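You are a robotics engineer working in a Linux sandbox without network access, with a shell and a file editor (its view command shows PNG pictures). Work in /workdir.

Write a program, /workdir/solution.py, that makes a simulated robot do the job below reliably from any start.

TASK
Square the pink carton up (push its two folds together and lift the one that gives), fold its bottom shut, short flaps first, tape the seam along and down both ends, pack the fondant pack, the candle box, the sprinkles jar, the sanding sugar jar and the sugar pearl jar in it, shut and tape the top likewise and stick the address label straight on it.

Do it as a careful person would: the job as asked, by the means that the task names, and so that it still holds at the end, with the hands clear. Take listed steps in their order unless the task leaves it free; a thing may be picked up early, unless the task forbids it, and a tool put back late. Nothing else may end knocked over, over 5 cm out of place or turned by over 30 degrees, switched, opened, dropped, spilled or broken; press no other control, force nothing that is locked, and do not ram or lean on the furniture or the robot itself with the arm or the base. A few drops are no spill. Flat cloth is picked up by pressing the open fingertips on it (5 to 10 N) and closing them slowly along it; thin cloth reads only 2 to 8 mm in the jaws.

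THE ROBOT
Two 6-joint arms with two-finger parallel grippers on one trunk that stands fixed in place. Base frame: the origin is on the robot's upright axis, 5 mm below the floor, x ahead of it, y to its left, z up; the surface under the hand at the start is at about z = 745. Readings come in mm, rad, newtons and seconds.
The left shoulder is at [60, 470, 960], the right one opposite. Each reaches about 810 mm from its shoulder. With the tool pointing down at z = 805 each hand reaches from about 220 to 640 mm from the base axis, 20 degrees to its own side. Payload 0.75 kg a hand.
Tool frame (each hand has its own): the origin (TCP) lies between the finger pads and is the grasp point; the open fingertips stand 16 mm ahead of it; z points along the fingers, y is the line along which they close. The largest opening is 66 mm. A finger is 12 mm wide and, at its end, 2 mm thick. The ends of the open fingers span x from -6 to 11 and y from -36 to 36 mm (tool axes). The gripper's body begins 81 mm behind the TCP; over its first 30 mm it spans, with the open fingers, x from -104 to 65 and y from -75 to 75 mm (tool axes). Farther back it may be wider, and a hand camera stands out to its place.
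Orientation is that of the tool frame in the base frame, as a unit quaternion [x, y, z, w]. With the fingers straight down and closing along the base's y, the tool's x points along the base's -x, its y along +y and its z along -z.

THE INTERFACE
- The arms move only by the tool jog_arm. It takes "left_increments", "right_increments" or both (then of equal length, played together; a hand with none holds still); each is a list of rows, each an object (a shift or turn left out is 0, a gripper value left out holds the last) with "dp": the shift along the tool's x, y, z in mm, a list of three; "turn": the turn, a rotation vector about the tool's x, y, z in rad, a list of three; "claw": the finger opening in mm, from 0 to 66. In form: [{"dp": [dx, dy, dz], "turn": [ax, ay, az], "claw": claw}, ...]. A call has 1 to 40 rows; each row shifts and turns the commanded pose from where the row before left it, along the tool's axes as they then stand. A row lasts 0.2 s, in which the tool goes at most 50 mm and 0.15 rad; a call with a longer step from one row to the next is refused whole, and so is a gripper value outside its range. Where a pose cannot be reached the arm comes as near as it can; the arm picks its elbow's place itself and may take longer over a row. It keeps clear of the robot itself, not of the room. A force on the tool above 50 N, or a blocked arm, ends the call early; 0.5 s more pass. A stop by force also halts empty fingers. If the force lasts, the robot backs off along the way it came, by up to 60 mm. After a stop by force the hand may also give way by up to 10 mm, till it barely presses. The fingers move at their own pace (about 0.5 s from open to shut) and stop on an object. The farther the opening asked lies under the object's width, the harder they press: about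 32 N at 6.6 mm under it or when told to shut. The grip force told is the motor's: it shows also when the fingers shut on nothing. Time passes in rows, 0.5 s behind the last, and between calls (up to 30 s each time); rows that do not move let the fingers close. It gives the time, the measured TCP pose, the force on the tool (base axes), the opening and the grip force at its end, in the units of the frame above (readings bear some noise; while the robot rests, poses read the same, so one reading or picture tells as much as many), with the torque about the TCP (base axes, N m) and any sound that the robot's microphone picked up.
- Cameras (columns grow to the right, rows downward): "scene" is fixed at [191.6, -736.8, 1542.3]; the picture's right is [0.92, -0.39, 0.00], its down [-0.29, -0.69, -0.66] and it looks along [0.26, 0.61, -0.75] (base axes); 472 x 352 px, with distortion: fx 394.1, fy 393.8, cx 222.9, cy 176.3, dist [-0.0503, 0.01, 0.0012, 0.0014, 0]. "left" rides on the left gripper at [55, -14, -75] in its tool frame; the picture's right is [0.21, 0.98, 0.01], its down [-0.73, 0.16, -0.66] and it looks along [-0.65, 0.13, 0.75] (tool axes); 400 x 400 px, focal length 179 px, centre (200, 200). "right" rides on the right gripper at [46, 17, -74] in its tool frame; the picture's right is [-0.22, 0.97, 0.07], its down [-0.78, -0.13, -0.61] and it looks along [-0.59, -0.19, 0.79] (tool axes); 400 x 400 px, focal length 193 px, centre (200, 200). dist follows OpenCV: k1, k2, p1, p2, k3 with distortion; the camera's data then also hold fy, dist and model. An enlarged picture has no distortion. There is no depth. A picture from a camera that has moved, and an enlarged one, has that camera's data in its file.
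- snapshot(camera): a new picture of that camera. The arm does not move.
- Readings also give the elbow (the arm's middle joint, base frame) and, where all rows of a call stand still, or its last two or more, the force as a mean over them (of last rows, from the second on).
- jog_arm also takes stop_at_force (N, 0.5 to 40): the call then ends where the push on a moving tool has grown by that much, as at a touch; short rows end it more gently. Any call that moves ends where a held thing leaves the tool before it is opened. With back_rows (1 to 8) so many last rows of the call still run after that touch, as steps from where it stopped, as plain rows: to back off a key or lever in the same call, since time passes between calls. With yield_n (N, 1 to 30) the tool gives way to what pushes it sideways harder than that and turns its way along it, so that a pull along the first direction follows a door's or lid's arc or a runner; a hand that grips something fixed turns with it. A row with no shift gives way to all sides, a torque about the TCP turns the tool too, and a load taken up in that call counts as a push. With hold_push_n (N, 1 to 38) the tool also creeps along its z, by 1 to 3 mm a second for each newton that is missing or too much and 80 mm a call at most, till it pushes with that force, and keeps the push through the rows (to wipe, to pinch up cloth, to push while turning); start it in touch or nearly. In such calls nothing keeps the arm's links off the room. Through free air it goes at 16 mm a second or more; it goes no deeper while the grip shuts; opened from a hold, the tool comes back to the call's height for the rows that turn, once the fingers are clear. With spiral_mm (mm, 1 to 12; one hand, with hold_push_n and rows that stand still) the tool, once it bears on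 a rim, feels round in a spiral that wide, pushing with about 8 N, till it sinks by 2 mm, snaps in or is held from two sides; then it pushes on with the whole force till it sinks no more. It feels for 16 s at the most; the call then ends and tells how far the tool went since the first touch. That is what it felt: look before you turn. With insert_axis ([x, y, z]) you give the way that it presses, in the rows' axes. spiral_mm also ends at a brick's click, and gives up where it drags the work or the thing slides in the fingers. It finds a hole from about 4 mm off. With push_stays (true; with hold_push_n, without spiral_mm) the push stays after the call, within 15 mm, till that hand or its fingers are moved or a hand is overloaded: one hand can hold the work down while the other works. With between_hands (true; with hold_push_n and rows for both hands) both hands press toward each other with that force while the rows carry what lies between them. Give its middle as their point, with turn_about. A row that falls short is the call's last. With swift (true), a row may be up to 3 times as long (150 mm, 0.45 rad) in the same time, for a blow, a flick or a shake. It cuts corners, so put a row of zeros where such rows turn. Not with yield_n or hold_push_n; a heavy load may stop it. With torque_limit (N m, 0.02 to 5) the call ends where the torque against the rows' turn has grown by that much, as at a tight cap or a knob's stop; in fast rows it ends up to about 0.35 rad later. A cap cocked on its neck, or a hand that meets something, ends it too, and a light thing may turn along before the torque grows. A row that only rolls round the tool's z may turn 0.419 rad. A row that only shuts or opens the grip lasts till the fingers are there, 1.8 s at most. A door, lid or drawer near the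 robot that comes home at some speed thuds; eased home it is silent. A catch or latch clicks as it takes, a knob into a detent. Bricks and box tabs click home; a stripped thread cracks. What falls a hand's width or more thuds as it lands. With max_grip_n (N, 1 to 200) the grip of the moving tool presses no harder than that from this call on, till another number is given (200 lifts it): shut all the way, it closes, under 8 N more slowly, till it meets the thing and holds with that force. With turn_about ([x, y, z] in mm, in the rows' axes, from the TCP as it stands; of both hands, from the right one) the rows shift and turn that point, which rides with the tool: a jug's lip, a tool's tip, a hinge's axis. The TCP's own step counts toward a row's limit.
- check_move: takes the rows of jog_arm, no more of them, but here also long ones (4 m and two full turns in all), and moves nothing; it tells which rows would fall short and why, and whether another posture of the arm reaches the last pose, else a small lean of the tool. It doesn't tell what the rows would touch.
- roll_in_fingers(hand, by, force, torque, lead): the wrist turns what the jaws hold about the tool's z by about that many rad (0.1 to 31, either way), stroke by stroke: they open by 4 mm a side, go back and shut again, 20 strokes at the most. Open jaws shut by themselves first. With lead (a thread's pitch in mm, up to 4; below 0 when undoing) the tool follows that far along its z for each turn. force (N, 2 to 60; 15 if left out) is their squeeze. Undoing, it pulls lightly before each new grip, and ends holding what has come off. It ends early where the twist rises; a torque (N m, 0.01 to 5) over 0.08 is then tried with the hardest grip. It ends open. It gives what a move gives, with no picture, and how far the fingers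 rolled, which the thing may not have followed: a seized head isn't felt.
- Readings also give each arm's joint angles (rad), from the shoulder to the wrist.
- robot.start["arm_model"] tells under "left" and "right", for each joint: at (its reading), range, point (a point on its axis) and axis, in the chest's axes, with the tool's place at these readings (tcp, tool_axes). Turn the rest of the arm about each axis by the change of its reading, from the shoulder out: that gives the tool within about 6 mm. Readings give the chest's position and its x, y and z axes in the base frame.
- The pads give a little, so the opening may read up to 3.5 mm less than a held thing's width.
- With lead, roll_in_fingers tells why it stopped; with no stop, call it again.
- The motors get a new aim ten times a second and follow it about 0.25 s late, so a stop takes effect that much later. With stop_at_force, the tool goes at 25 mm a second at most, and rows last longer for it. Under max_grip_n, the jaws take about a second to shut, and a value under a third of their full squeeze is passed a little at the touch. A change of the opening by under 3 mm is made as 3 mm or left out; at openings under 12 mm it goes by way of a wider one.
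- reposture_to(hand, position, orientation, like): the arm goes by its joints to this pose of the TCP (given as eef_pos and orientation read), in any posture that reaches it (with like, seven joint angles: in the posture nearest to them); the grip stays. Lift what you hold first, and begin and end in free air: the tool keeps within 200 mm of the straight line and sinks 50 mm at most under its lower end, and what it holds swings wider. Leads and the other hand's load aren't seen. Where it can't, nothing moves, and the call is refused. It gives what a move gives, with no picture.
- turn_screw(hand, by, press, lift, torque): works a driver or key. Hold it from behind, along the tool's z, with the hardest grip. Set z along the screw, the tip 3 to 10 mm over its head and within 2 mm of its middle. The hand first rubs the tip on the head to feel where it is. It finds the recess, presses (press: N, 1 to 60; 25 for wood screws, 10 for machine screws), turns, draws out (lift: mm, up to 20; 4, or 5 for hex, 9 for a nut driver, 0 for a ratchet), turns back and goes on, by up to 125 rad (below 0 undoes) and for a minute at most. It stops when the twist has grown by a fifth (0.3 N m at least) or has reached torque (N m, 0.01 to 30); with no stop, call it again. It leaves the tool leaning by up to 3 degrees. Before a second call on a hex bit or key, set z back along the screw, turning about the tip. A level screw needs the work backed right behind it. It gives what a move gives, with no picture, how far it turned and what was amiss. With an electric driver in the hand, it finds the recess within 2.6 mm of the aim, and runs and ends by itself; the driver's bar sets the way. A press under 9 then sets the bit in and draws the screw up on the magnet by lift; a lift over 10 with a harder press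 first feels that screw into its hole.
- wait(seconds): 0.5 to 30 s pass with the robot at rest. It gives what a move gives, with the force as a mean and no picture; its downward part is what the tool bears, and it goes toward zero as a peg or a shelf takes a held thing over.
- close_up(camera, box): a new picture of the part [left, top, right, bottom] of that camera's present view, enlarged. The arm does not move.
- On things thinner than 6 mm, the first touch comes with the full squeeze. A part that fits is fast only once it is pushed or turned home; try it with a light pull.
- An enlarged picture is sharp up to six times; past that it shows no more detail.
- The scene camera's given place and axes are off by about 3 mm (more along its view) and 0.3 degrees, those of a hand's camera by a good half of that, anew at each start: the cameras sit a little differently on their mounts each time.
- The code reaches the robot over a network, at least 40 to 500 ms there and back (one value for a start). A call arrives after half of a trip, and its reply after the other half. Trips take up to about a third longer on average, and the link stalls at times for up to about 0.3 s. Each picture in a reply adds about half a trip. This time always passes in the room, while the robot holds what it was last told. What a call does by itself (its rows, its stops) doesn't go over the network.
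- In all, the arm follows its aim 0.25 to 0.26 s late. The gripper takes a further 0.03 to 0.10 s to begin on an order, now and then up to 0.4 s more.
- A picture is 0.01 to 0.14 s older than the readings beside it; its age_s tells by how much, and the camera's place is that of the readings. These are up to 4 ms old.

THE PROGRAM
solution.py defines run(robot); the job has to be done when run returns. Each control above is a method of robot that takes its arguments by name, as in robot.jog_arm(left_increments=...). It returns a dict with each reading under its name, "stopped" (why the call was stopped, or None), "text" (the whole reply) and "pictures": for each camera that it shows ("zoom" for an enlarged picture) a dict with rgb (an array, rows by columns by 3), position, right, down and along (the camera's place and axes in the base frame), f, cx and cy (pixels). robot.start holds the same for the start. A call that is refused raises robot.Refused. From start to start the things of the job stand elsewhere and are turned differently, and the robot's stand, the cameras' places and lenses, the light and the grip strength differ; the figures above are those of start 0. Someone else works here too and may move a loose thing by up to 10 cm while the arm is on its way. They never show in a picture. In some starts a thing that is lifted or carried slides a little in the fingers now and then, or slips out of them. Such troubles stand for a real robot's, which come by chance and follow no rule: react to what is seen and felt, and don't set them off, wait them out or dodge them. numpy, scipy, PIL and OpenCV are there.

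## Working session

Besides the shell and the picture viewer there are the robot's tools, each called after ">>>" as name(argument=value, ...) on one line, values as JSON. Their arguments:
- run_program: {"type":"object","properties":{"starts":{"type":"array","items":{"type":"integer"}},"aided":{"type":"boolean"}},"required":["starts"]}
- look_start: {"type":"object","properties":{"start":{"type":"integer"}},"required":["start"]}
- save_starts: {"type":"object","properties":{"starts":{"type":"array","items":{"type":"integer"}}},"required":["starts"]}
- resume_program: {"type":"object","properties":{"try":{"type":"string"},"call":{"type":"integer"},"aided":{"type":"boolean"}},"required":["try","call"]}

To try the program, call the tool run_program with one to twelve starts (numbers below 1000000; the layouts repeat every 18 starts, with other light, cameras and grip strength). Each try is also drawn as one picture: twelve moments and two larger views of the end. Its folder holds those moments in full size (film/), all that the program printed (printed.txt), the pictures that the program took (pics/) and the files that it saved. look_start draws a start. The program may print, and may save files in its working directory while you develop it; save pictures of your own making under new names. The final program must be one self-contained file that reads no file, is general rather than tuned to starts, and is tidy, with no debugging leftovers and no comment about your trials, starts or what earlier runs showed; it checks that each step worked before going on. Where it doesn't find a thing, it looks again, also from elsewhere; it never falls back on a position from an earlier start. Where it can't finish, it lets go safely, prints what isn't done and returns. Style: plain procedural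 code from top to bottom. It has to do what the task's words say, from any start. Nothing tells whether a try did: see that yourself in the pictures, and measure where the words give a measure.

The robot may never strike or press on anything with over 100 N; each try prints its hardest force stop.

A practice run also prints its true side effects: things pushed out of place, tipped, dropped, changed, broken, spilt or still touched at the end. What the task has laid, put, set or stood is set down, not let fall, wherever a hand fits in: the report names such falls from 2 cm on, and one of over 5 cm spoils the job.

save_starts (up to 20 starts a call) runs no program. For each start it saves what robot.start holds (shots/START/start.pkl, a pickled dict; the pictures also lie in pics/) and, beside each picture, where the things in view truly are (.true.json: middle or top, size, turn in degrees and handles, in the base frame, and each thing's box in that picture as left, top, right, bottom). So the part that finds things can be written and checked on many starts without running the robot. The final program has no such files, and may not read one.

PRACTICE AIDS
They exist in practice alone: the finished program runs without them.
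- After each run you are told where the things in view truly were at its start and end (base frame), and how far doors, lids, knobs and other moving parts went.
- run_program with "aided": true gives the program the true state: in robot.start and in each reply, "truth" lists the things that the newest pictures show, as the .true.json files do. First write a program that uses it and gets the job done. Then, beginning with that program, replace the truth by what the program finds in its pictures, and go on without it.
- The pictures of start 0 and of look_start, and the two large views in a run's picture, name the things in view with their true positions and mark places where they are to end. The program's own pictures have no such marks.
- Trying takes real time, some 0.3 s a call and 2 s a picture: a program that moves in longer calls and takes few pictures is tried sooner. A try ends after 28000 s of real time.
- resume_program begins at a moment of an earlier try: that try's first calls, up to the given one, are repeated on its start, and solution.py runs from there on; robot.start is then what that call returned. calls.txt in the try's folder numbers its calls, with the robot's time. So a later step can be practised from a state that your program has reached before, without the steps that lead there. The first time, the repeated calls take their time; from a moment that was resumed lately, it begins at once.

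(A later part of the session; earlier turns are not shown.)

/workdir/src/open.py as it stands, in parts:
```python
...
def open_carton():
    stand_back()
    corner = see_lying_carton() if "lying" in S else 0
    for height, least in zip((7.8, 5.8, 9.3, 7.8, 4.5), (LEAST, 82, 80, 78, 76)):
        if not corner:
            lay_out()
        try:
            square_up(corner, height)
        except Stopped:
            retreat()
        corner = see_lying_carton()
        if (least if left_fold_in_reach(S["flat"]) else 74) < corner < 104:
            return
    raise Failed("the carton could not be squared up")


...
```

>>> run_program(starts=[174,176,175,173], aided=true)

```text
start 174: the program ran to its end; ended at 415 s after 250 calls; force stops 0; side effects: none; picture: runs/188_start174/film.png
truly, at the start (base frame, mm): fondant pack middle [287.0, 55.0, 759.0], turned -98.0 degrees; pink carton inside top [417.0, -257.0, 821.0], turned 12.0 degrees; candle box middle [417.0, 138.0, 754.0], turned 78.0 degrees; sprinkles jar middle [345.0, 232.0, 776.0], turned -41.0 degrees; sanding sugar jar middle [465.0, 9.0, 776.0], turned -91.0 degrees; sugar pearl jar middle [488.0, 251.0, 776.0], turned 85.0 degrees; address label middle [573.0, 36.0, 817.0], turned -93.0 degrees; pink carton left wall middle [373.0, -221.0, 750.0], turned to 2.0 degrees (shut 90.0, open 0.0); pink carton left bottom flap middle [391.0, -304.0, 750.0], turned to 0.0 degrees (shut 90.0, open 0.0); pink carton left top flap middle [356.0, -138.0, 750.0], turned to 0.0 degrees (shut 90.0, open 0.0); pink carton front bottom flap middle [426.0, -301.0, 744.0], turned to 0.0 degrees (shut 90.0, open 0.0); pink carton front top flap middle [389.0, -127.0, 744.0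], turned to 0.0 degrees (shut 90.0, open 0.0); pink carton back wall middle [554.0, -183.0, 753.0], turned to 178.0 degrees (shut 90.0, open 0.0); pink carton back bottom flap middle [572.0, -270.0, 753.0], turned to 0.0 degrees (shut 90.0, open 0.0); pink carton back top flap middle [536.0, -96.0, 753.0], turned to 0.0 degrees (shut 90.0, open 0.0); label feeder middle [599.0, 35.0, 780.0], turned -93.0 degrees
truly, at the end (base frame, mm): pink carton middle [324.0, -240.0, 869.0], turned -83.0 degrees; fondant pack middle [536.0, 171.0, 759.0], turned -60.0 degrees; pink carton inside top [400.0, -231.0, 913.0], turned -83.0 degrees; candle box middle [417.0, 138.0, 754.0], turned 78.0 degrees; sprinkles jar middle [345.0, 232.0, 776.0], turned -41.0 degrees; sanding sugar jar middle [344.0, 148.0, 776.0], turned -167.0 degrees; sugar pearl jar middle [488.0, 251.0, 776.0], turned 85.0 degrees; address label middle [573.0, 36.0, 817.0], turned -93.0 degrees; pink carton front bottom flap middle [324.0, -240.0, 957.0], turned to 0.3 degrees (shut 90.0, open 0.0); pink carton right bottom flap middle [414.0, -345.0, 954.0], turned to -0.1 degrees (shut 90.0, open 0.0); pink carton back bottom flap middle [478.0, -228.0, 957.0], turned to -1.2 degrees (shut 90.0, open 0.0); pink carton left bottom flap middle [387.0, -123.0, 954.0], turned to 0.4 degrees (shut 90.0, open 0.0); pink carton right wall middle [414.0, -345.0, 869.0], turned to 87.4 degrees (shut 90.0, open 0.0); pink carton left wall middle [387.0, -123.0, 869.0], turned to 87.4 degrees (shut 90.0, open 0.0); pink carton back wall middle [477.0, -228.0, 869.0], turned to 92.6 degrees (shut 90.0, open 0.0); pink carton front top flap middle [324.0, -240.0, 780.0], turned to 0.8 degrees (shut 90.0, open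 0.0)
truly, parts that move: pink carton left wall turns from 90 (shut) to 0 (open) degrees: 2 at the start, 2 to 135 on the way, 87.4 at the end; pink carton left bottom flap turns from 90 (shut) to 0 (open) degrees: 0 at the start, 0 to 0.4 on the way, 0.4 at the end; pink carton left top flap turns from 90 (shut) to 0 (open) degrees: 0 at the start, 0 to 0 on the way, 0 at the end; pink carton front bottom flap turns from 90 (shut) to 0 (open) degrees: 0 at the start, 0 to 0.3 on the way, 0.3 at the end; pink carton front top flap turns from 90 (shut) to 0 (open) degrees: 0 at the start, 0 to 1.3 on the way, 0.8 at the end; pink carton back wall turns from 90 (shut) to 0 (open) degrees: 178 at the start, 45 to 178 on the way, 92.6 at the end; pink carton back bottom flap turns from 90 (shut) to 0 (open) degrees: 0 at the start, -3.5 to 0.7 on the way, -1.2 at the end; pink carton back top flap turns from 90 (shut) to 0 (open) degrees: 0 at the start, 0 to 1.5 on the way, 1.5 at the end

start 176: the program ran to its end; ended at 167 s after 115 calls; force stops 0; side effects: none; picture: runs/188_start176/film.png
truly, at the start (base frame, mm): pink carton middle [473.0, -90.0, 732.0], turned -79.0 degrees; fondant pack middle [280.0, 221.0, 746.0], turned -92.0 degrees; pink carton inside top [429.0, -98.0, 809.0], turned -79.0 degrees; candle box middle [330.0, 49.0, 742.0], turned -164.0 degrees; sprinkles jar middle [558.0, 77.0, 764.0], turned 86.0 degrees; sanding sugar jar middle [363.0, 173.0, 764.0], turned -157.0 degrees; sugar pearl jar middle [389.0, 277.0, 764.0], turned -97.0 degrees; address label middle [533.0, 176.0, 806.0], turned -84.0 degrees; pink carton left bottom flap middle [383.0, -71.0, 739.0], turned to 0.0 degrees (shut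 90.0, open 0.0); pink carton front bottom flap middle [385.0, -106.0, 732.0], turned to 0.0 degrees (shut 90.0, open 0.0); pink carton left wall middle [466.0, -56.0, 739.0], turned to 2.0 degrees (shut 90.0, open 0.0); pink carton back bottom flap middle [413.0, -254.0, 742.0], turned to 0.0 degrees (shut 90.0, open 0.0); label feeder middle [558.0, 179.0, 768.0], turned -84.0 degrees; pink carton left top flap middle [550.0, -40.0, 739.0], turned to 0.0 degrees (shut 90.0, open 0.0); pink carton back wall middle [500.0, -237.0, 742.0], turned to 178.0 degrees (shut 90.0, open 0.0); pink carton front top flap middle [560.0, -74.0, 732.0], turned to 0.0 degrees (shut 90.0, open 0.0)
truly, at the end (base frame, mm): pink carton middle [327.0, -229.0, 857.0], turned -92.0 degrees; fondant pack middle [280.0, 221.0, 746.0], turned -92.0 degrees; pink carton inside top [404.0, -232.0, 902.0], turned -92.0 degrees; candle box middle [495.0, 314.0, 742.0], turned 151.0 degrees; sprinkles jar middle [558.0, 77.0, 764.0], turned 86.0 degrees; sanding sugar jar middle [363.0, 173.0, 764.0], turned -157.0 degrees; sugar pearl jar middle [389.0, 277.0, 764.0], turned -97.0 degrees; address label middle [533.0, 176.0, 806.0], turned -84.0 degrees; pink carton front bottom flap middle [327.0, -229.0, 946.0], turned to 0.2 degrees (shut 90.0, open 0.0); pink carton right bottom flap middle [401.0, -344.0, 942.0], turned to -0.0 degrees (shut 90.0, open 0.0); pink carton back bottom flap middle [481.0, -236.0, 946.0], turned to -0.2 degrees (shut 90.0, open 0.0); pink carton left bottom flap middle [408.0, -121.0, 942.0], turned to 0.0 degrees (shut 90.0, open 0.0); pink carton right wall middle [401.0, -344.0, 857.0], turned to 89.2 degrees (shut 90.0, open 0.0); pink carton left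 wall middle [408.0, -121.0, 857.0], turned to 89.2 degrees (shut 90.0, open 0.0); pink carton back wall middle [481.0, -236.0, 857.0], turned to 90.8 degrees (shut 90.0, open 0.0); label feeder middle [558.0, 179.0, 768.0], turned -84.0 degrees
truly, parts that move: pink carton left bottom flap turns from 90 (shut) to 0 (open) degrees: 0 at the start, 0 to 0 on the way, 0 at the end; pink carton front bottom flap turns from 90 (shut) to 0 (open) degrees: 0 at the start, 0 to 0.2 on the way, 0.2 at the end; pink carton left wall turns from 90 (shut) to 0 (open) degrees: 2 at the start, 2 to 135 on the way, 89.2 at the end; pink carton back bottom flap turns from 90 (shut) to 0 (open) degrees: 0 at the start, -3.8 to 0 on the way, -0.2 at the end; pink carton left top flap turns from 90 (shut) to 0 (open) degrees: 0 at the start, 0 to 0 on the way, -0 at the end; pink carton back wall turns from 90 (shut) to 0 (open) degrees: 178 at the start, 45 to 178 on the way, 90.8 at the end; pink carton front top flap turns from 90 (shut) to 0 (open) degrees: 0 at the start, 0 to 0.9 on the way, 0.9 at the end; pink carton back top flap turns from 90 (shut) to 0 (open) degrees: 0 at the start, 0 to 0.6 on the way, 0.6 at the end

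start 175: the program ran to its end; ended at 244 s after 129 calls; force stops 0; side effects: none; picture: runs/188_start175/film.png
truly, at the start (base frame, mm): fondant pack middle [323.0, 158.0, 751.0], turned 14.0 degrees; pink carton inside top [478.0, -229.0, 813.0], turned -85.0 degrees; candle box middle [331.0, -73.0, 748.0], turned 103.0 degrees; sprinkles jar middle [430.0, -16.0, 772.0], turned -144.0 degrees; sanding sugar jar middle [472.0, 183.0, 772.0], turned 99.0 degrees; sugar pearl jar middle [385.0, 69.0, 772.0], turned -135.0 degrees; address label middle [540.0, 48.0, 810.0], turned -82.0 degrees; pink carton left bottom flap middle [435.0, -197.0, 743.0], turned to 0.0 degrees (shut 90.0, open 0.0); pink carton front bottom flap middle [434.0, -232.0, 737.0], turned to 0.0 degrees (shut 90.0, open 0.0); pink carton left wall middle [520.0, -190.0, 743.0], turned to 2.0 degrees (shut 90.0, open 0.0); pink carton back bottom flap middle [446.0, -382.0, 746.0], turned to 0.0 degrees (shut 90.0, open 0.0); label feeder middle [566.0, 52.0, 772.0], turned -82.0 degrees; pink carton left top flap middle [604.0, -183.0, 743.0], turned to 0.0 degrees (shut 90.0, open 0.0); pink carton right bottom flap middle [453.0, -417.0, 739.0], turned to -0.0 degrees (shut 90.0, open 0.0); pink carton back wall middle [535.0, -375.0, 746.0], turned to 178.0 degrees (shut 90.0, open 0.0); pink carton front top flap middle [611.0, -218.0, 737.0], turned to 0.0 degrees (shut 90.0, open 0.0)
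truly, at the end (base frame, mm): pink carton middle [341.0, -247.0, 861.0], turned -81.0 degrees; fondant pack middle [323.0, 158.0, 751.0], turned 14.0 degrees; pink carton inside top [416.0, -235.0, 906.0], turned -81.0 degrees; candle box middle [570.0, 197.0, 748.0], turned 90.0 degrees; sprinkles jar middle [396.0, 219.0, 772.0], turned -144.0 degrees; sanding sugar jar middle [472.0, 183.0, 772.0], turned 99.0 degrees; sugar pearl jar middle [385.0, 69.0, 772.0], turned -135.0 degrees; address label middle [540.0, 48.0, 810.0], turned -82.0 degrees; pink carton front bottom flap middle [341.0, -247.0, 950.0], turned to 0.4 degrees (shut 90.0, open 0.0); pink carton right bottom flap middle [434.0, -346.0, 946.0], turned to -0.0 degrees (shut 90.0, open 0.0); pink carton back bottom flap middle [493.0, -224.0, 950.0], turned to -0.8 degrees (shut 90.0, open 0.0); pink carton left bottom flap middle [399.0, -125.0, 946.0], turned to 0.0 degrees (shut 90.0, open 0.0); pink carton right wall middle [434.0, -346.0, 861.0], turned to 89.5 degrees (shut 90.0, open 0.0); pink carton left wall middle [399.0, -125.0, 861.0], turned to 89.5 degrees (shut 90.0, open 0.0); pink carton back wall middle [492.0, -224.0, 861.0], turned to 90.5 degrees (shut 90.0, open 0.0); label feeder middle [566.0, 52.0, 772.0], turned -82.0 degrees
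truly, parts that move: pink carton left bottom flap turns from 90 (shut) to 0 (open) degrees: 0 at the start, 0 to 0 on the way, 0 at the end; pink carton front bottom flap turns from 90 (shut) to 0 (open) degrees: 0 at the start, 0 to 0.5 on the way, 0.4 at the end; pink carton left wall turns from 90 (shut) to 0 (open) degrees: 2 at the start, 2 to 135 on the way, 89.5 at the end; pink carton back bottom flap turns from 90 (shut) to 0 (open) degrees: 0 at the start, -4.7 to 0.1 on the way, -0.8 at the end; pink carton left top flap turns from 90 (shut) to 0 (open) degrees: 0 at the start, 0 to 0 on the way, 0 at the end; pink carton right bottom flap turns from 90 (shut) to 0 (open) degrees: -0 at the start, -0 to -0 on the way, -0 at the end; pink carton back wall turns from 90 (shut) to 0 (open) degrees: 178 at the start, 45 to 178 on the way, 90.5 at the end; pink carton front top flap turns from 90 (shut) to 0 (open) degrees: 0 at the start, 0 to 1.3 on the way, 1.3 at the end

start 173: the program ran to its end; ended at 285 s after 179 calls; force stops 0; side effects: none; picture: runs/188_start173/film.png
truly, at the start (base frame, mm): pink carton middle [394.0, -224.0, 737.0], turned -74.0 degrees; fondant pack middle [418.0, 166.0, 751.0], turned -23.0 degrees; pink carton inside top [351.0, -237.0, 813.0], turned -74.0 degrees; candle box middle [319.0, -23.0, 747.0], turned -115.0 degrees; sprinkles jar middle [515.0, -63.0, 767.0], turned 27.0 degrees; sanding sugar jar middle [628.0, -69.0, 767.0], turned 148.0 degrees; sugar pearl jar middle [419.0, -7.0, 767.0], turned 147.0 degrees; address label middle [549.0, 86.0, 810.0], turned -110.0 degrees; pink carton back wall middle [435.0, -369.0, 746.0], turned to 178.0 degrees (shut 90.0, open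 0.0); pink carton back top flap middle [520.0, -344.0, 746.0], turned to 0.0 degrees (shut 90.0, open 0.0); pink carton right wall middle [445.0, -402.0, 739.0], turned to 2.0 degrees (shut 90.0, open 0.0); pink carton back bottom flap middle [350.0, -393.0, 746.0], turned to 0.0 degrees (shut 90.0, open 0.0); pink carton right bottom flap middle [363.0, -426.0, 739.0], turned to -0.0 degrees (shut 90.0, open 0.0); pink carton front top flap middle [479.0, -200.0, 737.0], turned to 0.0 degrees (shut 90.0, open 0.0); pink carton left wall middle [384.0, -191.0, 743.0], turned to 2.0 degrees (shut 90.0, open 0.0); label feeder middle [574.0, 78.0, 772.0], turned -110.0 degrees
truly, at the end (base frame, mm): pink carton middle [326.0, -248.0, 861.0], turned -82.0 degrees; fondant pack middle [418.0, 166.0, 751.0], turned -23.0 degrees; pink carton inside top [402.0, -237.0, 906.0], turned -82.0 degrees; candle box middle [327.0, 127.0, 747.0], turned 32.0 degrees; sprinkles jar middle [568.0, 197.0, 767.0], turned -18.0 degrees; sanding sugar jar middle [628.0, -69.0, 767.0], turned 148.0 degrees; sugar pearl jar middle [346.0, 222.0, 767.0], turned 177.0 degrees; address label middle [549.0, 86.0, 810.0], turned -110.0 degrees; pink carton front bottom flap middle [326.0, -248.0, 950.0], turned to 0.5 degrees (shut 90.0, open 0.0); pink carton right bottom flap middle [418.0, -349.0, 946.0], turned to 0.0 degrees (shut 90.0, open 0.0); pink carton back bottom flap middle [478.0, -227.0, 950.0], turned to 1.0 degrees (shut 90.0, open 0.0); pink carton left bottom flap middle [387.0, -127.0, 946.0], turned to -0.0 degrees (shut 90.0, open 0.0); pink carton right wall middle [418.0, -348.0, 861.0], turned to 89.6 degrees (shut 90.0, open 0.0); pink carton left wall middle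 [387.0, -127.0, 861.0], turned to 89.6 degrees (shut 90.0, open 0.0); pink carton back wall middle [478.0, -227.0, 861.0], turned to 90.4 degrees (shut 90.0, open 0.0); pink carton front top flap middle [327.0, -248.0, 773.0], turned to 0.8 degrees (shut 90.0, open 0.0)
truly, parts that move: pink carton back wall turns from 90 (shut) to 0 (open) degrees: 178 at the start, 45 to 178 on the way, 90.4 at the end; pink carton back top flap turns from 90 (shut) to 0 (open) degrees: 0 at the start, 0 to 2.4 on the way, 1.4 at the end; pink carton right wall turns from 90 (shut) to 0 (open) degrees: 2 at the start, 2 to 135 on the way, 89.6 at the end; pink carton back bottom flap turns from 90 (shut) to 0 (open) degrees: 0 at the start, -1.3 to 3.7 on the way, 1 at the end; pink carton right bottom flap turns from 90 (shut) to 0 (open) degrees: -0 at the start, -0 to -0 on the way, 0 at the end; pink carton front top flap turns from 90 (shut) to 0 (open) degrees: 0 at the start, 0 to 0.8 on the way, 0.8 at the end; pink carton left wall turns from 90 (shut) to 0 (open) degrees: 2 at the start, 2 to 135 on the way, 89.6 at the end; pink carton left bottom flap turns from 90 (shut) to 0 (open) degrees: 0 at the start, 0 to 0 on the way, -0 at the end
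```

```bash
cd /workdir && for s in 174 176 175 173; do echo == $s; grep -nE "\] 135 |\] 100 |^push|RETRY|END|carton \[.{22,}\] err" runs/188_start$s/log.txt | cut -c1-200; done
```

```text
== 174
52:push 12 355
54:[209] 100 t=327.4 | l p[365 -69 750] e[-4 -1 -3] F[-1  9  5] M[-18  -2   4] w0.0 | r p[ 390 -245  913] e[ 2 -2  3] F[-10 -15  14] M[-5 -1 -2] w66.0
56:[213] 135 t=336.4 | l p[355  50 940] e[-1  1 -3] F[ 6 -6 -3] M[ 0 -1  0] w0.0 | r p[ 379 -169  875] e[-4 27 12] F[ 0 11 21] M[-6  0  3] w63.4
58:[215] 135 t=338.4 | l p[355  50 940] e[-1  1 -3] F[ 6 -6 -2] M[ 0 -1  1] w0.0 | r p[ 379 -163  869] e[-2 20 13] F[-5  2 25] M[-4 -2  1] w64.6
60:[222] carton [ 385. -191.  -83.   80.] err [-0.3 -0.7  0.7] 80 in 0.88 out 0.01 
61:[222] carton [ 385. -191.  -83.   80.] err [-0.3 -0.7  0.7] 80 in 0.88 out 0.01 
62:[222] carton [ 385. -191.  -83.   80.] err [-0.4 -0.5  0.7] 80 in 0.88 out 0.01 
63:[222] carton [ 385. -191.  -83.   80.] err [-0.4 -0.5  0.7] 80 in 0.88 out 0.01 
64:[222] carton [ 377. -136.  -51.   45.] err [-7.5 54.9 32.9] 80 in 0.74 out 0.31 
65:[222] carton [ 337. -211.   11.   55.] err [-47.8 -20.9 -85.4] 80 in 0.79 out 0.15 
66:[222] carton [ 395. -144.  -55.    2.] err [10.  46.9 29.3] 80 in 0.67 out 0.44 
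67:[222] carton [ 512. -178. -175.   11.] err [127.   12.   88.7] 80 in 0.80 out 0.35 
68:[226] 100 t=363.3 | l p[356 -74 750] e[-14  -4  -2] F[-5  9  7] M[-16  -7   5] w0.0 | r p[ 396 -253  908] e[  6 -10  -1] F[ -7 -16   4] M[-2  0  0] w66.0
70:[230] 135 t=372.4 | l p[354  50 941] e[-2  2 -2] F[ 6 -6 -2] M[ 0 -1  1] w0.0 | r p[ 384 -186  868] e[-1 11  5] F[-4  0 18] M[9 2 0] w66.0
72:[237] carton [ 384. -199.  -84.   92.] err [-1.2 -0.3  0.2] 93 in 0.87 out 0.01 
74:[240] carton [ 384. -199.  -84.   92.] err [-1.2 -0.3  0.2] 93 in 0.86 out 0.01 
78:[250] carton [ 403. -232.  -83.   88.    2.   -2.    1.   -1.] err [-0.8  1.1 -0.1] 87 in 0.88 out 0.01 
81:END ok
== 176
21:push 10 361
23:[91] 100 t=125.5 | l p[407 -64 742] e[-1  0 -1] F[6 0 3] M[-7  1  2] w0.0 | r p[ 408 -237  896] e[-2  2 -3] F[ -8 -10   0] M[ 0 -1  0] w66.0
25:[95] 135 t=133.2 | l p[406  57 928] e[-1  3 -4] F[ 8 -7 -3] M[-1 -1  0] w0.0 | r p[ 413 -198  857] e[ 4 -5  4] F[ -9 -10  23] M[8 2 1] w65.2
27:[102] carton [ 412. -242.  -92.   92.] err [-1.1 -0.8  0.2] 91 in 0.87 out 0.00 
29:[105] carton [ 413. -243.  -92.   92.] err [-0.9 -1.   0.3] 91 in 0.87 out 0.00 
33:[115] carton [ 407. -230.  -92.   89.   -2.   -1.   -1.   -2.] err [-0.3  0.3  0.2] 89 in 0.89 out 0.02 
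36:END ok
== 175
25:push 12 356
27:[105] 100 t=193.3 | l p[ 359 -125  744] e[-2 -2 -3] F[ 3 -3 -4] M[-8 -1  3] w0.0 | r p[ 396 -294  901] e[ 1  1 -1] F[-5 -8  1] M[0 1 1] w66.0
29:[109] 135 t=202.3 | l p[338  -7 931] e[ 0  0 -5] F[ 7 -9 -4] M[ 0 -1  0] w0.0 | r p[ 391 -257  863] e[ 5 -7  7] F[-7 -9 27] M[2 4 1] w65.5
31:[116] carton [ 397. -301.  -81.   92.] err [-0.9 -0.9  0.2] 91 in 0.84 out 0.01 
33:[119] carton [ 397. -301.  -81.   92.] err [-0.9 -1.   0. ] 91 in 0.81 out 0.01 
37:[129] carton [ 418. -231.  -80.   89.    1.    0.    0.   -1.] err [0.  0.1 0.5] 90 in 0.81 out 0.02 
40:END ok
== 173
34:push 10 360
36:[139] 100 t=214.6 | l p[344 -82 745] e[-2  1 -3] F[0 4 6] M[-6 -1  2] w0.0 | r p[ 381 -250  902] e[ 1  4 -2] F[-3 -9  2] M[-3  1  1] w66.0
38:[143] 135 t=222.2 | l p[322  37 936] e[ 0  3 -2] F[ 4 -7 -3] M[ 0 -1  0] w0.0 | r p[ 375 -213  864] e[ 4 -5  7] F[ -9 -13  25] M[7 5 2] w64.6
40:[150] carton [ 380. -251.  -80.   91.] err [-0.5 -0.6  0.1] 91 in 0.88 out 0.01 
41:[154] 100 t=242.4 | l p[ 353 -131  745] e[-5 -1 -3] F[ 4 -3 -4] M[-6  0  0] w0.0 | r p[ 389 -300  902] e[ 0  2 -2] F[ -7 -10   0] M[-1  1  1] w66.0
43:[158] 135 t=249.9 | l p[337  -9 935] e[-1  3 -3] F[ 5 -8 -2] M[-1 -1  1] w0.0 | r p[ 386 -262  864] e[ 6 -5  6] F[ -9 -11  27] M[7 5 2] w64.9
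46:[166] carton [ 391. -296.  -82.   92.] err [-0.6  0.5 -0.3] 92 in 0.88 out 0.01 
48:[169] carton [ 391. -297.  -82.   92.] err [-0.3 -0.3  0.2] 92 in 0.89 out 0.01 
52:[179] carton [ 399. -239.  -82.   90.   -0.    0.    1.    1.] err [ 0.2  0.2 -0.1] 90 in 0.88 out 0.02 
55:END ok
```

```bash
cd /workdir && sed -i 's/(LEAST, 82/(84, 82/' src/open.py && python3 strip.py && cp solution.py tmp/sol189.py
```

```text
unused globals set()
S keys used once ['gun home']
2296 lines; longest 139 ; over 140: 0
```

>>> run_program(starts=[204,205,206,207,208,209,210,211,212,213,214,215])

```text
start 204: the program ran to its end; ended at 1366 s after 801 calls; force stops 0; side effects: none; picture: runs/189_start204/film.png
truly, at the start (base frame, mm): pink carton middle [432.0, -75.0, 740.0], turned -91.0 degrees; fondant pack middle [306.0, 216.0, 754.0], turned 5.0 degrees; pink carton inside top [387.0, -74.0, 817.0], turned -91.0 degrees; candle box middle [445.0, 246.0, 751.0], turned 86.0 degrees; sprinkles jar middle [333.0, 128.0, 772.0], turned -109.0 degrees; sanding sugar jar middle [458.0, 92.0, 772.0], turned 113.0 degrees; sugar pearl jar middle [368.0, 320.0, 772.0], turned 46.0 degrees; address label middle [582.0, 206.0, 813.0], turned -80.0 degrees; pink carton left bottom flap middle [348.0, -38.0, 747.0], turned to 0.0 degrees (shut 90.0, open 0.0); pink carton front bottom flap middle [343.0, -73.0, 740.0], turned to 0.0 degrees (shut 90.0, open 0.0); pink carton left wall middle [433.0, -40.0, 747.0], turned to 2.0 degrees (shut 90.0, open 0.0); pink carton back bottom flap middle [339.0, -223.0, 749.0], turned to 0.0 degrees (shut 90.0, open 0.0); pink carton left top flap middle [518.0, -42.0, 747.0], turned to 0.0 degrees (shut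 90.0, open 0.0); pink carton back wall middle [428.0, -225.0, 749.0], turned to 178.0 degrees (shut 90.0, open 0.0); pink carton front top flap middle [521.0, -77.0, 740.0], turned to 0.0 degrees (shut 90.0, open 0.0); pink carton right bottom flap middle [342.0, -258.0, 743.0], turned to -0.0 degrees (shut 90.0, open 0.0)
truly, at the end (base frame, mm): pink carton middle [394.0, -236.0, 791.0], turned 164.0 degrees; address label middle [429.0, -154.0, 843.0], turned -104.0 degrees; pink carton front top flap middle [405.0, -200.0, 841.0], turned to 90.2 degrees (shut 90.0, open 0.0); pink carton right top flap middle [346.0, -144.0, 837.0], turned to 90.0 degrees (shut 90.0, open 0.0); pink carton back top flap middle [430.0, -126.0, 841.0], turned to 90.3 degrees (shut 90.0, open 0.0); pink carton back wall middle [440.0, -90.0, 791.0], turned to 88.5 degrees (shut 90.0, open 0.0); pink carton right wall middle [310.0, -132.0, 791.0], turned to 91.5 degrees (shut 90.0, open 0.0); pink carton left top flap middle [488.0, -182.0, 837.0], turned to 90.0 degrees (shut 90.0, open 0.0); label feeder middle [607.0, 210.0, 776.0], turned -80.0 degrees; pink carton left wall middle [525.0, -194.0, 791.0], turned to 91.5 degrees (shut 90.0, open 0.0); blue tape gun middle [594.0, -424.0, 767.0], turned 29.0 degrees
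truly, parts that move: pink carton left bottom flap turns from 90 (shut) to 0 (open) degrees: 0 at the start, -0.2 to 104.8 on the way, 89.7 at the end; pink carton front bottom flap turns from 90 (shut) to 0 (open) degrees: 0 at the start, -0.4 to 90.3 on the way, 90 at the end; pink carton left wall turns from 90 (shut) to 0 (open) degrees: 2 at the start, 2 to 135 on the way, 91.5 at the end; pink carton back bottom flap turns from 90 (shut) to 0 (open) degrees: 0 at the start, -2.6 to 90.3 on the way, 90 at the end; pink carton left top flap turns from 90 (shut) to 0 (open) degrees: 0 at the start, -96 to 108 on the way, 90 at the end; pink carton back wall turns from 90 (shut) to 0 (open) degrees: 178 at the start, 45 to 178 on the way, 88.5 at the end; pink carton front top flap turns from 90 (shut) to 0 (open) degrees: 0 at the start, -100.2 to 90.3 on the way, 90.2 at the end; pink carton right bottom flap turns from 90 (shut) to 0 (open) degrees: -0 at the start, -0 to 155.5 on the way, 89.7 at the end
The carton is packed, taped and labelled.

start 205: the program ran to its end; ended at 1131 s after 711 calls; force stops 0; side effects: none; picture: runs/189_start205/film.png
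truly, at the start (base frame, mm): pink carton middle [411.0, -173.0, 744.0], turned -92.0 degrees; fondant pack middle [413.0, 122.0, 758.0], turned -153.0 degrees; pink carton inside top [367.0, -172.0, 820.0], turned -92.0 degrees; candle box middle [309.0, 222.0, 754.0], turned 11.0 degrees; sprinkles jar middle [503.0, 12.0, 779.0], turned -62.0 degrees; sanding sugar jar middle [394.0, 273.0, 779.0], turned 174.0 degrees; sugar pearl jar middle [382.0, 28.0, 779.0], turned -52.0 degrees; address label middle [533.0, 121.0, 817.0], turned -92.0 degrees; pink carton left bottom flap middle [327.0, -135.0, 750.0], turned to 0.0 degrees (shut 90.0, open 0.0); pink carton front bottom flap middle [322.0, -170.0, 744.0], turned to 0.0 degrees (shut 90.0, open 0.0); pink carton left wall middle [412.0, -138.0, 750.0], turned to 2.0 degrees (shut 90.0, open 0.0); pink carton left top flap middle [497.0, -141.0, 750.0], turned to 0.0 degrees (shut 90.0, open 0.0); pink carton back bottom flap middle [317.0, -320.0, 753.0], turned to 0.0 degrees (shut 90.0, open 0.0); label feeder middle [559.0, 120.0, 779.0], turned -92.0 degrees; pink carton front top flap middle [500.0, -177.0, 744.0], turned to 0.0 degrees (shut 90.0, open 0.0); pink carton back wall middle [406.0, -323.0, 753.0], turned to 178.0 degrees (shut 90.0, open 0.0)
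truly, at the end (base frame, mm): pink carton middle [393.0, -237.0, 794.0], turned 167.0 degrees; address label middle [425.0, -153.0, 847.0], turned -102.0 degrees; pink carton front top flap middle [401.0, -200.0, 845.0], turned to 90.2 degrees (shut 90.0, open 0.0); pink carton right top flap middle [341.0, -148.0, 841.0], turned to 90.0 degrees (shut 90.0, open 0.0); pink carton back top flap middle [425.0, -126.0, 845.0], turned to 90.3 degrees (shut 90.0, open 0.0); pink carton back wall middle [434.0, -89.0, 794.0], turned to 87.7 degrees (shut 90.0, open 0.0); label feeder middle [559.0, 120.0, 779.0], turned -92.0 degrees; pink carton right wall middle [304.0, -137.0, 794.0], turned to 92.3 degrees (shut 90.0, open 0.0); pink carton left top flap middle [485.0, -179.0, 841.0], turned to 90.0 degrees (shut 90.0, open 0.0); blue tape gun middle [427.0, -563.0, 771.0], turned -6.0 degrees; pink carton left wall middle [522.0, -189.0, 794.0], turned to 92.3 degrees (shut 90.0, open 0.0)
truly, parts that move: pink carton left bottom flap turns from 90 (shut) to 0 (open) degrees: 0 at the start, -2.8 to 104.8 on the way, 89.7 at the end; pink carton front bottom flap turns from 90 (shut) to 0 (open) degrees: 0 at the start, -1.4 to 90.3 on the way, 90 at the end; pink carton left wall turns from 90 (shut) to 0 (open) degrees: 2 at the start, 2 to 135 on the way, 92.3 at the end; pink carton left top flap turns from 90 (shut) to 0 (open) degrees: 0 at the start, -94.4 to 102.2 on the way, 90 at the end; pink carton back bottom flap turns from 90 (shut) to 0 (open) degrees: 0 at the start, -1.4 to 90.3 on the way, 90 at the end; pink carton front top flap turns from 90 (shut) to 0 (open) degrees: 0 at the start, -97.9 to 90.3 on the way, 90.2 at the end; pink carton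 back wall turns from 90 (shut) to 0 (open) degrees: 178 at the start, 45 to 178 on the way, 87.7 at the end; pink carton back top flap turns from 90 (shut) to 0 (open) degrees: 0 at the start, -104.8 to 90.3 on the way, 90.3 at the end
The carton is packed, taped and labelled.

start 206: the program ran to its end; ended at 1437 s after 730 calls; force stops 0; side effects: none; picture: runs/189_start206/film.png
truly, at the start (base frame, mm): fondant pack middle [339.0, -40.0, 760.0], turned -94.0 degrees; pink carton inside top [484.0, -271.0, 821.0], turned -98.0 degrees; candle box middle [327.0, 94.0, 755.0], turned 73.0 degrees; sprinkles jar middle [426.0, 39.0, 780.0], turned 176.0 degrees; sanding sugar jar middle [406.0, -61.0, 780.0], turned -87.0 degrees; sugar pearl jar middle [475.0, 134.0, 780.0], turned 33.0 degrees; address label middle [574.0, -16.0, 818.0], turned -116.0 degrees; pink carton front bottom flap middle [440.0, -265.0, 745.0], turned to 0.0 degrees (shut 90.0, open 0.0); pink carton left bottom flap middle [449.0, -231.0, 751.0], turned to 0.0 degrees (shut 90.0, open 0.0); pink carton back bottom flap middle [419.0, -413.0, 754.0], turned to 0.0 degrees (shut 90.0, open 0.0); pink carton right bottom flap middle [418.0, -449.0, 747.0], turned to -0.0 degrees (shut 90.0, open 0.0); pink carton left wall middle [533.0, -242.0, 751.0], turned to 2.0 degrees (shut 90.0, open 0.0); pink carton back wall middle [507.0, -426.0, 754.0], turned to 178.0 degrees (shut 90.0, open 0.0); label feeder middle [597.0, -27.0, 780.0], turned -116.0 degrees; pink carton right wall middle [502.0, -461.0, 747.0], turned to 2.0 degrees (shut 90.0, open 0.0); pink carton left top flap middle [617.0, -254.0, 751.0], turned to 0.0 degrees (shut 90.0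, open 0.0)
truly, at the end (base frame, mm): pink carton middle [400.0, -227.0, 795.0], turned 167.0 degrees; address label middle [431.0, -152.0, 848.0], turned -102.0 degrees; pink carton front top flap middle [408.0, -189.0, 846.0], turned to 90.2 degrees (shut 90.0, open 0.0); pink carton right top flap middle [348.0, -137.0, 842.0], turned to 90.0 degrees (shut 90.0, open 0.0); pink carton back top flap middle [432.0, -116.0, 846.0], turned to 90.3 degrees (shut 90.0, open 0.0); pink carton back wall middle [441.0, -78.0, 795.0], turned to 87.6 degrees (shut 90.0, open 0.0); pink carton right wall middle [311.0, -127.0, 795.0], turned to 92.4 degrees (shut 90.0, open 0.0); pink carton left top flap middle [492.0, -168.0, 842.0], turned to 90.0 degrees (shut 90.0, open 0.0); pink carton right bottom flap middle [348.0, -137.0, 748.0], turned to 89.7 degrees (shut 90.0, open 0.0); label feeder middle [597.0, -27.0, 780.0], turned -116.0 degrees; pink carton left wall middle [529.0, -178.0, 795.0], turned to 92.3 degrees (shut 90.0, open 0.0)
truly, parts that move: pink carton front bottom flap turns from 90 (shut) to 0 (open) degrees: 0 at the start, -1.4 to 90.3 on the way, 90 at the end; pink carton left bottom flap turns from 90 (shut) to 0 (open) degrees: 0 at the start, -0.4 to 105.3 on the way, 89.7 at the end; pink carton back bottom flap turns from 90 (shut) to 0 (open) degrees: 0 at the start, -0.3 to 90.3 on the way, 90 at the end; pink carton right bottom flap turns from 90 (shut) to 0 (open) degrees: -0 at the start, -0 to 155.5 on the way, 89.7 at the end; pink carton left wall turns from 90 (shut) to 0 (open) degrees: 2 at the start, 2 to 135 on the way, 92.3 at the end; pink carton back wall turns from 90 (shut) to 0 (open) degrees: 178 at the start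, 45 to 178 on the way, 87.6 at the end; pink carton right wall turns from 90 (shut) to 0 (open) degrees: 2 at the start, 2 to 135 on the way, 92.4 at the end; pink carton left top flap turns from 90 (shut) to 0 (open) degrees: 0 at the start, -88.7 to 102.8 on the way, 90 at the end
The carton is packed, taped and labelled.

start 207: the program ran to its end; ended at 1241 s after 679 calls; force stops 0; side effects: none; picture: runs/189_start207/film.png
truly, at the start (base frame, mm): pink carton middle [425.0, -63.0, 740.0], turned -88.0 degrees; fondant pack middle [375.0, 172.0, 755.0], turned -84.0 degrees; pink carton inside top [380.0, -64.0, 817.0], turned -88.0 degrees; candle box middle [498.0, 151.0, 751.0], turned 51.0 degrees; sprinkles jar middle [570.0, 39.0, 773.0], turned 97.0 degrees; sanding sugar jar middle [391.0, 341.0, 773.0], turned 51.0 degrees; sugar pearl jar middle [522.0, 279.0, 773.0], turned 36.0 degrees; address label middle [623.0, 199.0, 814.0], turned -99.0 degrees; pink carton left bottom flap middle [339.0, -31.0, 747.0], turned to 0.0 degrees (shut 90.0, open 0.0); pink carton front bottom flap middle [336.0, -66.0, 740.0], turned to 0.0 degrees (shut 90.0, open 0.0); pink carton left wall middle [423.0, -28.0, 747.0], turned to 2.0 degrees (shut 90.0, open 0.0); pink carton back bottom flap middle [341.0, -216.0, 750.0], turned to 0.0 degrees (shut 90.0, open 0.0); pink carton back wall middle [430.0, -213.0, 750.0], turned to 178.0 degrees (shut 90.0, open 0.0); pink carton left top flap middle [508.0, -25.0, 747.0], turned to 0.0 degrees (shut 90.0, open 0.0); pink carton front top flap middle [513.0, -60.0, 740.0], turned to 0.0 degrees (shut 90.0, open 0.0); pink carton back top flap middle [519.0, -209.0, 750.0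], turned to 0.0 degrees (shut 90.0, open 0.0)
truly, at the end (base frame, mm): pink carton middle [420.0, -248.0, 791.0], turned 161.0 degrees; address label middle [455.0, -164.0, 844.0], turned -109.0 degrees; pink carton front top flap middle [433.0, -211.0, 842.0], turned to 90.2 degrees (shut 90.0, open 0.0); pink carton right top flap middle [374.0, -150.0, 838.0], turned to 90.0 degrees (shut 90.0, open 0.0); pink carton back top flap middle [455.0, -137.0, 842.0], turned to 90.3 degrees (shut 90.0, open 0.0); pink carton right wall middle [338.0, -138.0, 791.0], turned to 89.0 degrees (shut 90.0, open 0.0); pink carton back wall middle [468.0, -101.0, 791.0], turned to 91.0 degrees (shut 90.0, open 0.0); pink carton left top flap middle [514.0, -199.0, 838.0], turned to 90.0 degrees (shut 90.0, open 0.0); label feeder middle [648.0, 195.0, 776.0], turned -99.0 degrees; pink carton left wall middle [550.0, -210.0, 791.0], turned to 89.0 degrees (shut 90.0, open 0.0); blue tape gun middle [543.0, -462.0, 768.0], turned -17.0 degrees
truly, parts that move: pink carton left bottom flap turns from 90 (shut) to 0 (open) degrees: 0 at the start, -1.1 to 107.5 on the way, 89.7 at the end; pink carton front bottom flap turns from 90 (shut) to 0 (open) degrees: 0 at the start, -1.4 to 90.4 on the way, 90 at the end; pink carton left wall turns from 90 (shut) to 0 (open) degrees: 2 at the start, 2 to 135 on the way, 89 at the end; pink carton back bottom flap turns from 90 (shut) to 0 (open) degrees: 0 at the start, -3.5 to 90.3 on the way, 90 at the end; pink carton back wall turns from 90 (shut) to 0 (open) degrees: 178 at the start, 45 to 178 on the way, 91 at the end; pink carton left top flap turns from 90 (shut) to 0 (open) degrees: 0 at the start, -90.6 to 107.5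 on the way, 90 at the end; pink carton front top flap turns from 90 (shut) to 0 (open) degrees: 0 at the start, -101.1 to 90.3 on the way, 90.2 at the end; pink carton back top flap turns from 90 (shut) to 0 (open) degrees: 0 at the start, -109.9 to 90.3 on the way, 90.3 at the end
The carton is packed, taped and labelled.

start 208: the program ran to its end; ended at 1409 s after 746 calls; force stops 0; side effects: none; picture: runs/189_start208/film.png
truly, at the start (base frame, mm): pink carton middle [330.0, -201.0, 743.0], turned -78.0 degrees; fondant pack middle [323.0, 197.0, 757.0], turned 49.0 degrees; pink carton inside top [287.0, -211.0, 819.0], turned -78.0 degrees; candle box middle [306.0, 61.0, 753.0], turned -154.0 degrees; sprinkles jar middle [407.0, -33.0, 778.0], turned 4.0 degrees; sanding sugar jar middle [307.0, -49.0, 778.0], turned -102.0 degrees; sugar pearl jar middle [388.0, 42.0, 778.0], turned 39.0 degrees; address label middle [443.0, 152.0, 816.0], turned -95.0 degrees; label feeder middle [469.0, 150.0, 778.0], turned -95.0 degrees; pink carton back top flap middle [449.0, -329.0, 752.0], turned to 0.0 degrees (shut 90.0, open 0.0); pink carton back wall middle [362.0, -348.0, 752.0], turned to 178.0 degrees (shut 90.0, open 0.0); pink carton right top flap middle [453.0, -364.0, 745.0], turned to -0.0 degrees (shut 90.0, open 0.0); pink carton right wall middle [370.0, -382.0, 745.0], turned to 2.0 degrees (shut 90.0, open 0.0); pink carton left top flap middle [406.0, -149.0, 749.0], turned to 0.0 degrees (shut 90.0, open 0.0); pink carton back bottom flap middle [275.0, -367.0, 752.0], turned to 0.0 degrees (shut 90.0, open 0.0); pink carton left wall middle [323.0, -167.0, 749.0], turned to 2.0 degrees (shut 90.0, open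 0.0)
truly, at the end (base frame, mm): pink carton middle [342.0, -246.0, 793.0], turned 172.0 degrees; address label middle [361.0, -144.0, 846.0], turned -97.0 degrees; pink carton front top flap middle [347.0, -208.0, 844.0], turned to 90.2 degrees (shut 90.0, open 0.0); label feeder middle [469.0, 150.0, 778.0], turned -95.0 degrees; pink carton right top flap middle [282.0, -162.0, 840.0], turned to 90.0 degrees (shut 90.0, open 0.0); pink carton back top flap middle [363.0, -132.0, 844.0], turned to 90.3 degrees (shut 90.0, open 0.0); pink carton left top flap middle [428.0, -178.0, 840.0], turned to 90.0 degrees (shut 90.0, open 0.0); pink carton back wall middle [369.0, -94.0, 793.0], turned to 87.7 degrees (shut 90.0, open 0.0); pink carton right wall middle [244.0, -155.0, 793.0], turned to 92.3 degrees (shut 90.0, open 0.0); pink carton left wall middle [466.0, -185.0, 793.0], turned to 92.3 degrees (shut 90.0, open 0.0); blue tape gun middle [397.0, -622.0, 770.0], turned 55.0 degrees
truly, parts that move: pink carton back top flap turns from 90 (shut) to 0 (open) degrees: 0 at the start, -108.9 to 90.3 on the way, 90.3 at the end; pink carton back wall turns from 90 (shut) to 0 (open) degrees: 178 at the start, 45 to 178 on the way, 87.7 at the end; pink carton right top flap turns from 90 (shut) to 0 (open) degrees: -0 at the start, -94.3 to 104 on the way, 90 at the end; pink carton right wall turns from 90 (shut) to 0 (open) degrees: 2 at the start, 2 to 135 on the way, 92.3 at the end; pink carton left top flap turns from 90 (shut) to 0 (open) degrees: 0 at the start, -93.8 to 103.8 on the way, 90 at the end; pink carton back bottom flap turns from 90 (shut) to 0 (open) degrees: 0 at the start, -0.1 to 90.3 on the way, 90 at the end; pink carton left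 wall turns from 90 (shut) to 0 (open) degrees: 2 at the start, 2 to 135 on the way, 92.3 at the end; pink carton front bottom flap turns from 90 (shut) to 0 (open) degrees: 0 at the start, -1.5 to 90.3 on the way, 90 at the end
The carton is packed, taped and labelled.

start 209: the program ran to its end; ended at 1478 s after 787 calls; force stops 0; side effects: none; picture: runs/189_start209/film.png
truly, at the start (base frame, mm): pink carton middle [394.0, -224.0, 737.0], turned -74.0 degrees; fondant pack middle [418.0, 166.0, 751.0], turned -23.0 degrees; pink carton inside top [351.0, -237.0, 813.0], turned -74.0 degrees; candle box middle [319.0, -23.0, 747.0], turned -115.0 degrees; sprinkles jar middle [515.0, -63.0, 767.0], turned 27.0 degrees; sanding sugar jar middle [628.0, -69.0, 767.0], turned 148.0 degrees; sugar pearl jar middle [419.0, -7.0, 767.0], turned 147.0 degrees; address label middle [549.0, 86.0, 810.0], turned -110.0 degrees; pink carton left bottom flap middle [302.0, -214.0, 743.0], turned to 0.0 degrees (shut 90.0, open 0.0); pink carton left wall middle [384.0, -191.0, 743.0], turned to 2.0 degrees (shut 90.0, open 0.0); pink carton front bottom flap middle [308.0, -249.0, 737.0], turned to 0.0 degrees (shut 90.0, open 0.0); pink carton left top flap middle [466.0, -167.0, 743.0], turned to 0.0 degrees (shut 90.0, open 0.0); pink carton front top flap middle [479.0, -200.0, 737.0], turned to 0.0 degrees (shut 90.0, open 0.0); pink carton back wall middle [435.0, -369.0, 746.0], turned to 178.0 degrees (shut 90.0, open 0.0); pink carton back bottom flap middle [350.0, -393.0, 746.0], turned to 0.0 degrees (shut 90.0, open 0.0); pink carton back top flap middle [520.0, -344.0, 746.0], turned to 0.0 degrees (shut 90.0, open 0.0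)
truly, at the end (base frame, mm): pink carton middle [402.0, -242.0, 787.0], turned 167.0 degrees; address label middle [431.0, -138.0, 840.0], turned -102.0 degrees; pink carton front top flap middle [411.0, -205.0, 838.0], turned to 90.2 degrees (shut 90.0, open 0.0); pink carton right top flap middle [350.0, -153.0, 834.0], turned to 90.0 degrees (shut 90.0, open 0.0); pink carton back top flap middle [434.0, -131.0, 838.0], turned to 90.3 degrees (shut 90.0, open 0.0); pink carton back wall middle [443.0, -94.0, 787.0], turned to 87.7 degrees (shut 90.0, open 0.0); pink carton right wall middle [314.0, -142.0, 787.0], turned to 92.3 degrees (shut 90.0, open 0.0); label feeder middle [574.0, 78.0, 772.0], turned -110.0 degrees; pink carton left top flap middle [495.0, -183.0, 834.0], turned to 90.0 degrees (shut 90.0, open 0.0); pink carton left wall middle [531.0, -193.0, 787.0], turned to 92.3 degrees (shut 90.0, open 0.0)
truly, parts that move: pink carton left bottom flap turns from 90 (shut) to 0 (open) degrees: 0 at the start, -0.1 to 105.3 on the way, 89.7 at the end; pink carton left wall turns from 90 (shut) to 0 (open) degrees: 2 at the start, 2 to 135 on the way, 92.3 at the end; pink carton front bottom flap turns from 90 (shut) to 0 (open) degrees: 0 at the start, -0.8 to 90.3 on the way, 90 at the end; pink carton left top flap turns from 90 (shut) to 0 (open) degrees: 0 at the start, -93.5 to 111.3 on the way, 90 at the end; pink carton front top flap turns from 90 (shut) to 0 (open) degrees: 0 at the start, -101.2 to 90.3 on the way, 90.2 at the end; pink carton back wall turns from 90 (shut) to 0 (open) degrees: 178 at the start, 45 to 178 on the way, 87.7 at the end; pink carton back bottom flap turns from 90 (shut) to 0 (open) degrees: 0 at the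 start, 0 to 90.3 on the way, 90 at the end; pink carton back top flap turns from 90 (shut) to 0 (open) degrees: 0 at the start, -111.5 to 90.3 on the way, 90.3 at the end
The carton is packed, taped and labelled.

start 210: the program ran to its end; ended at 1269 s after 668 calls; force stops 0; side effects: none; picture: runs/189_start210/film.png
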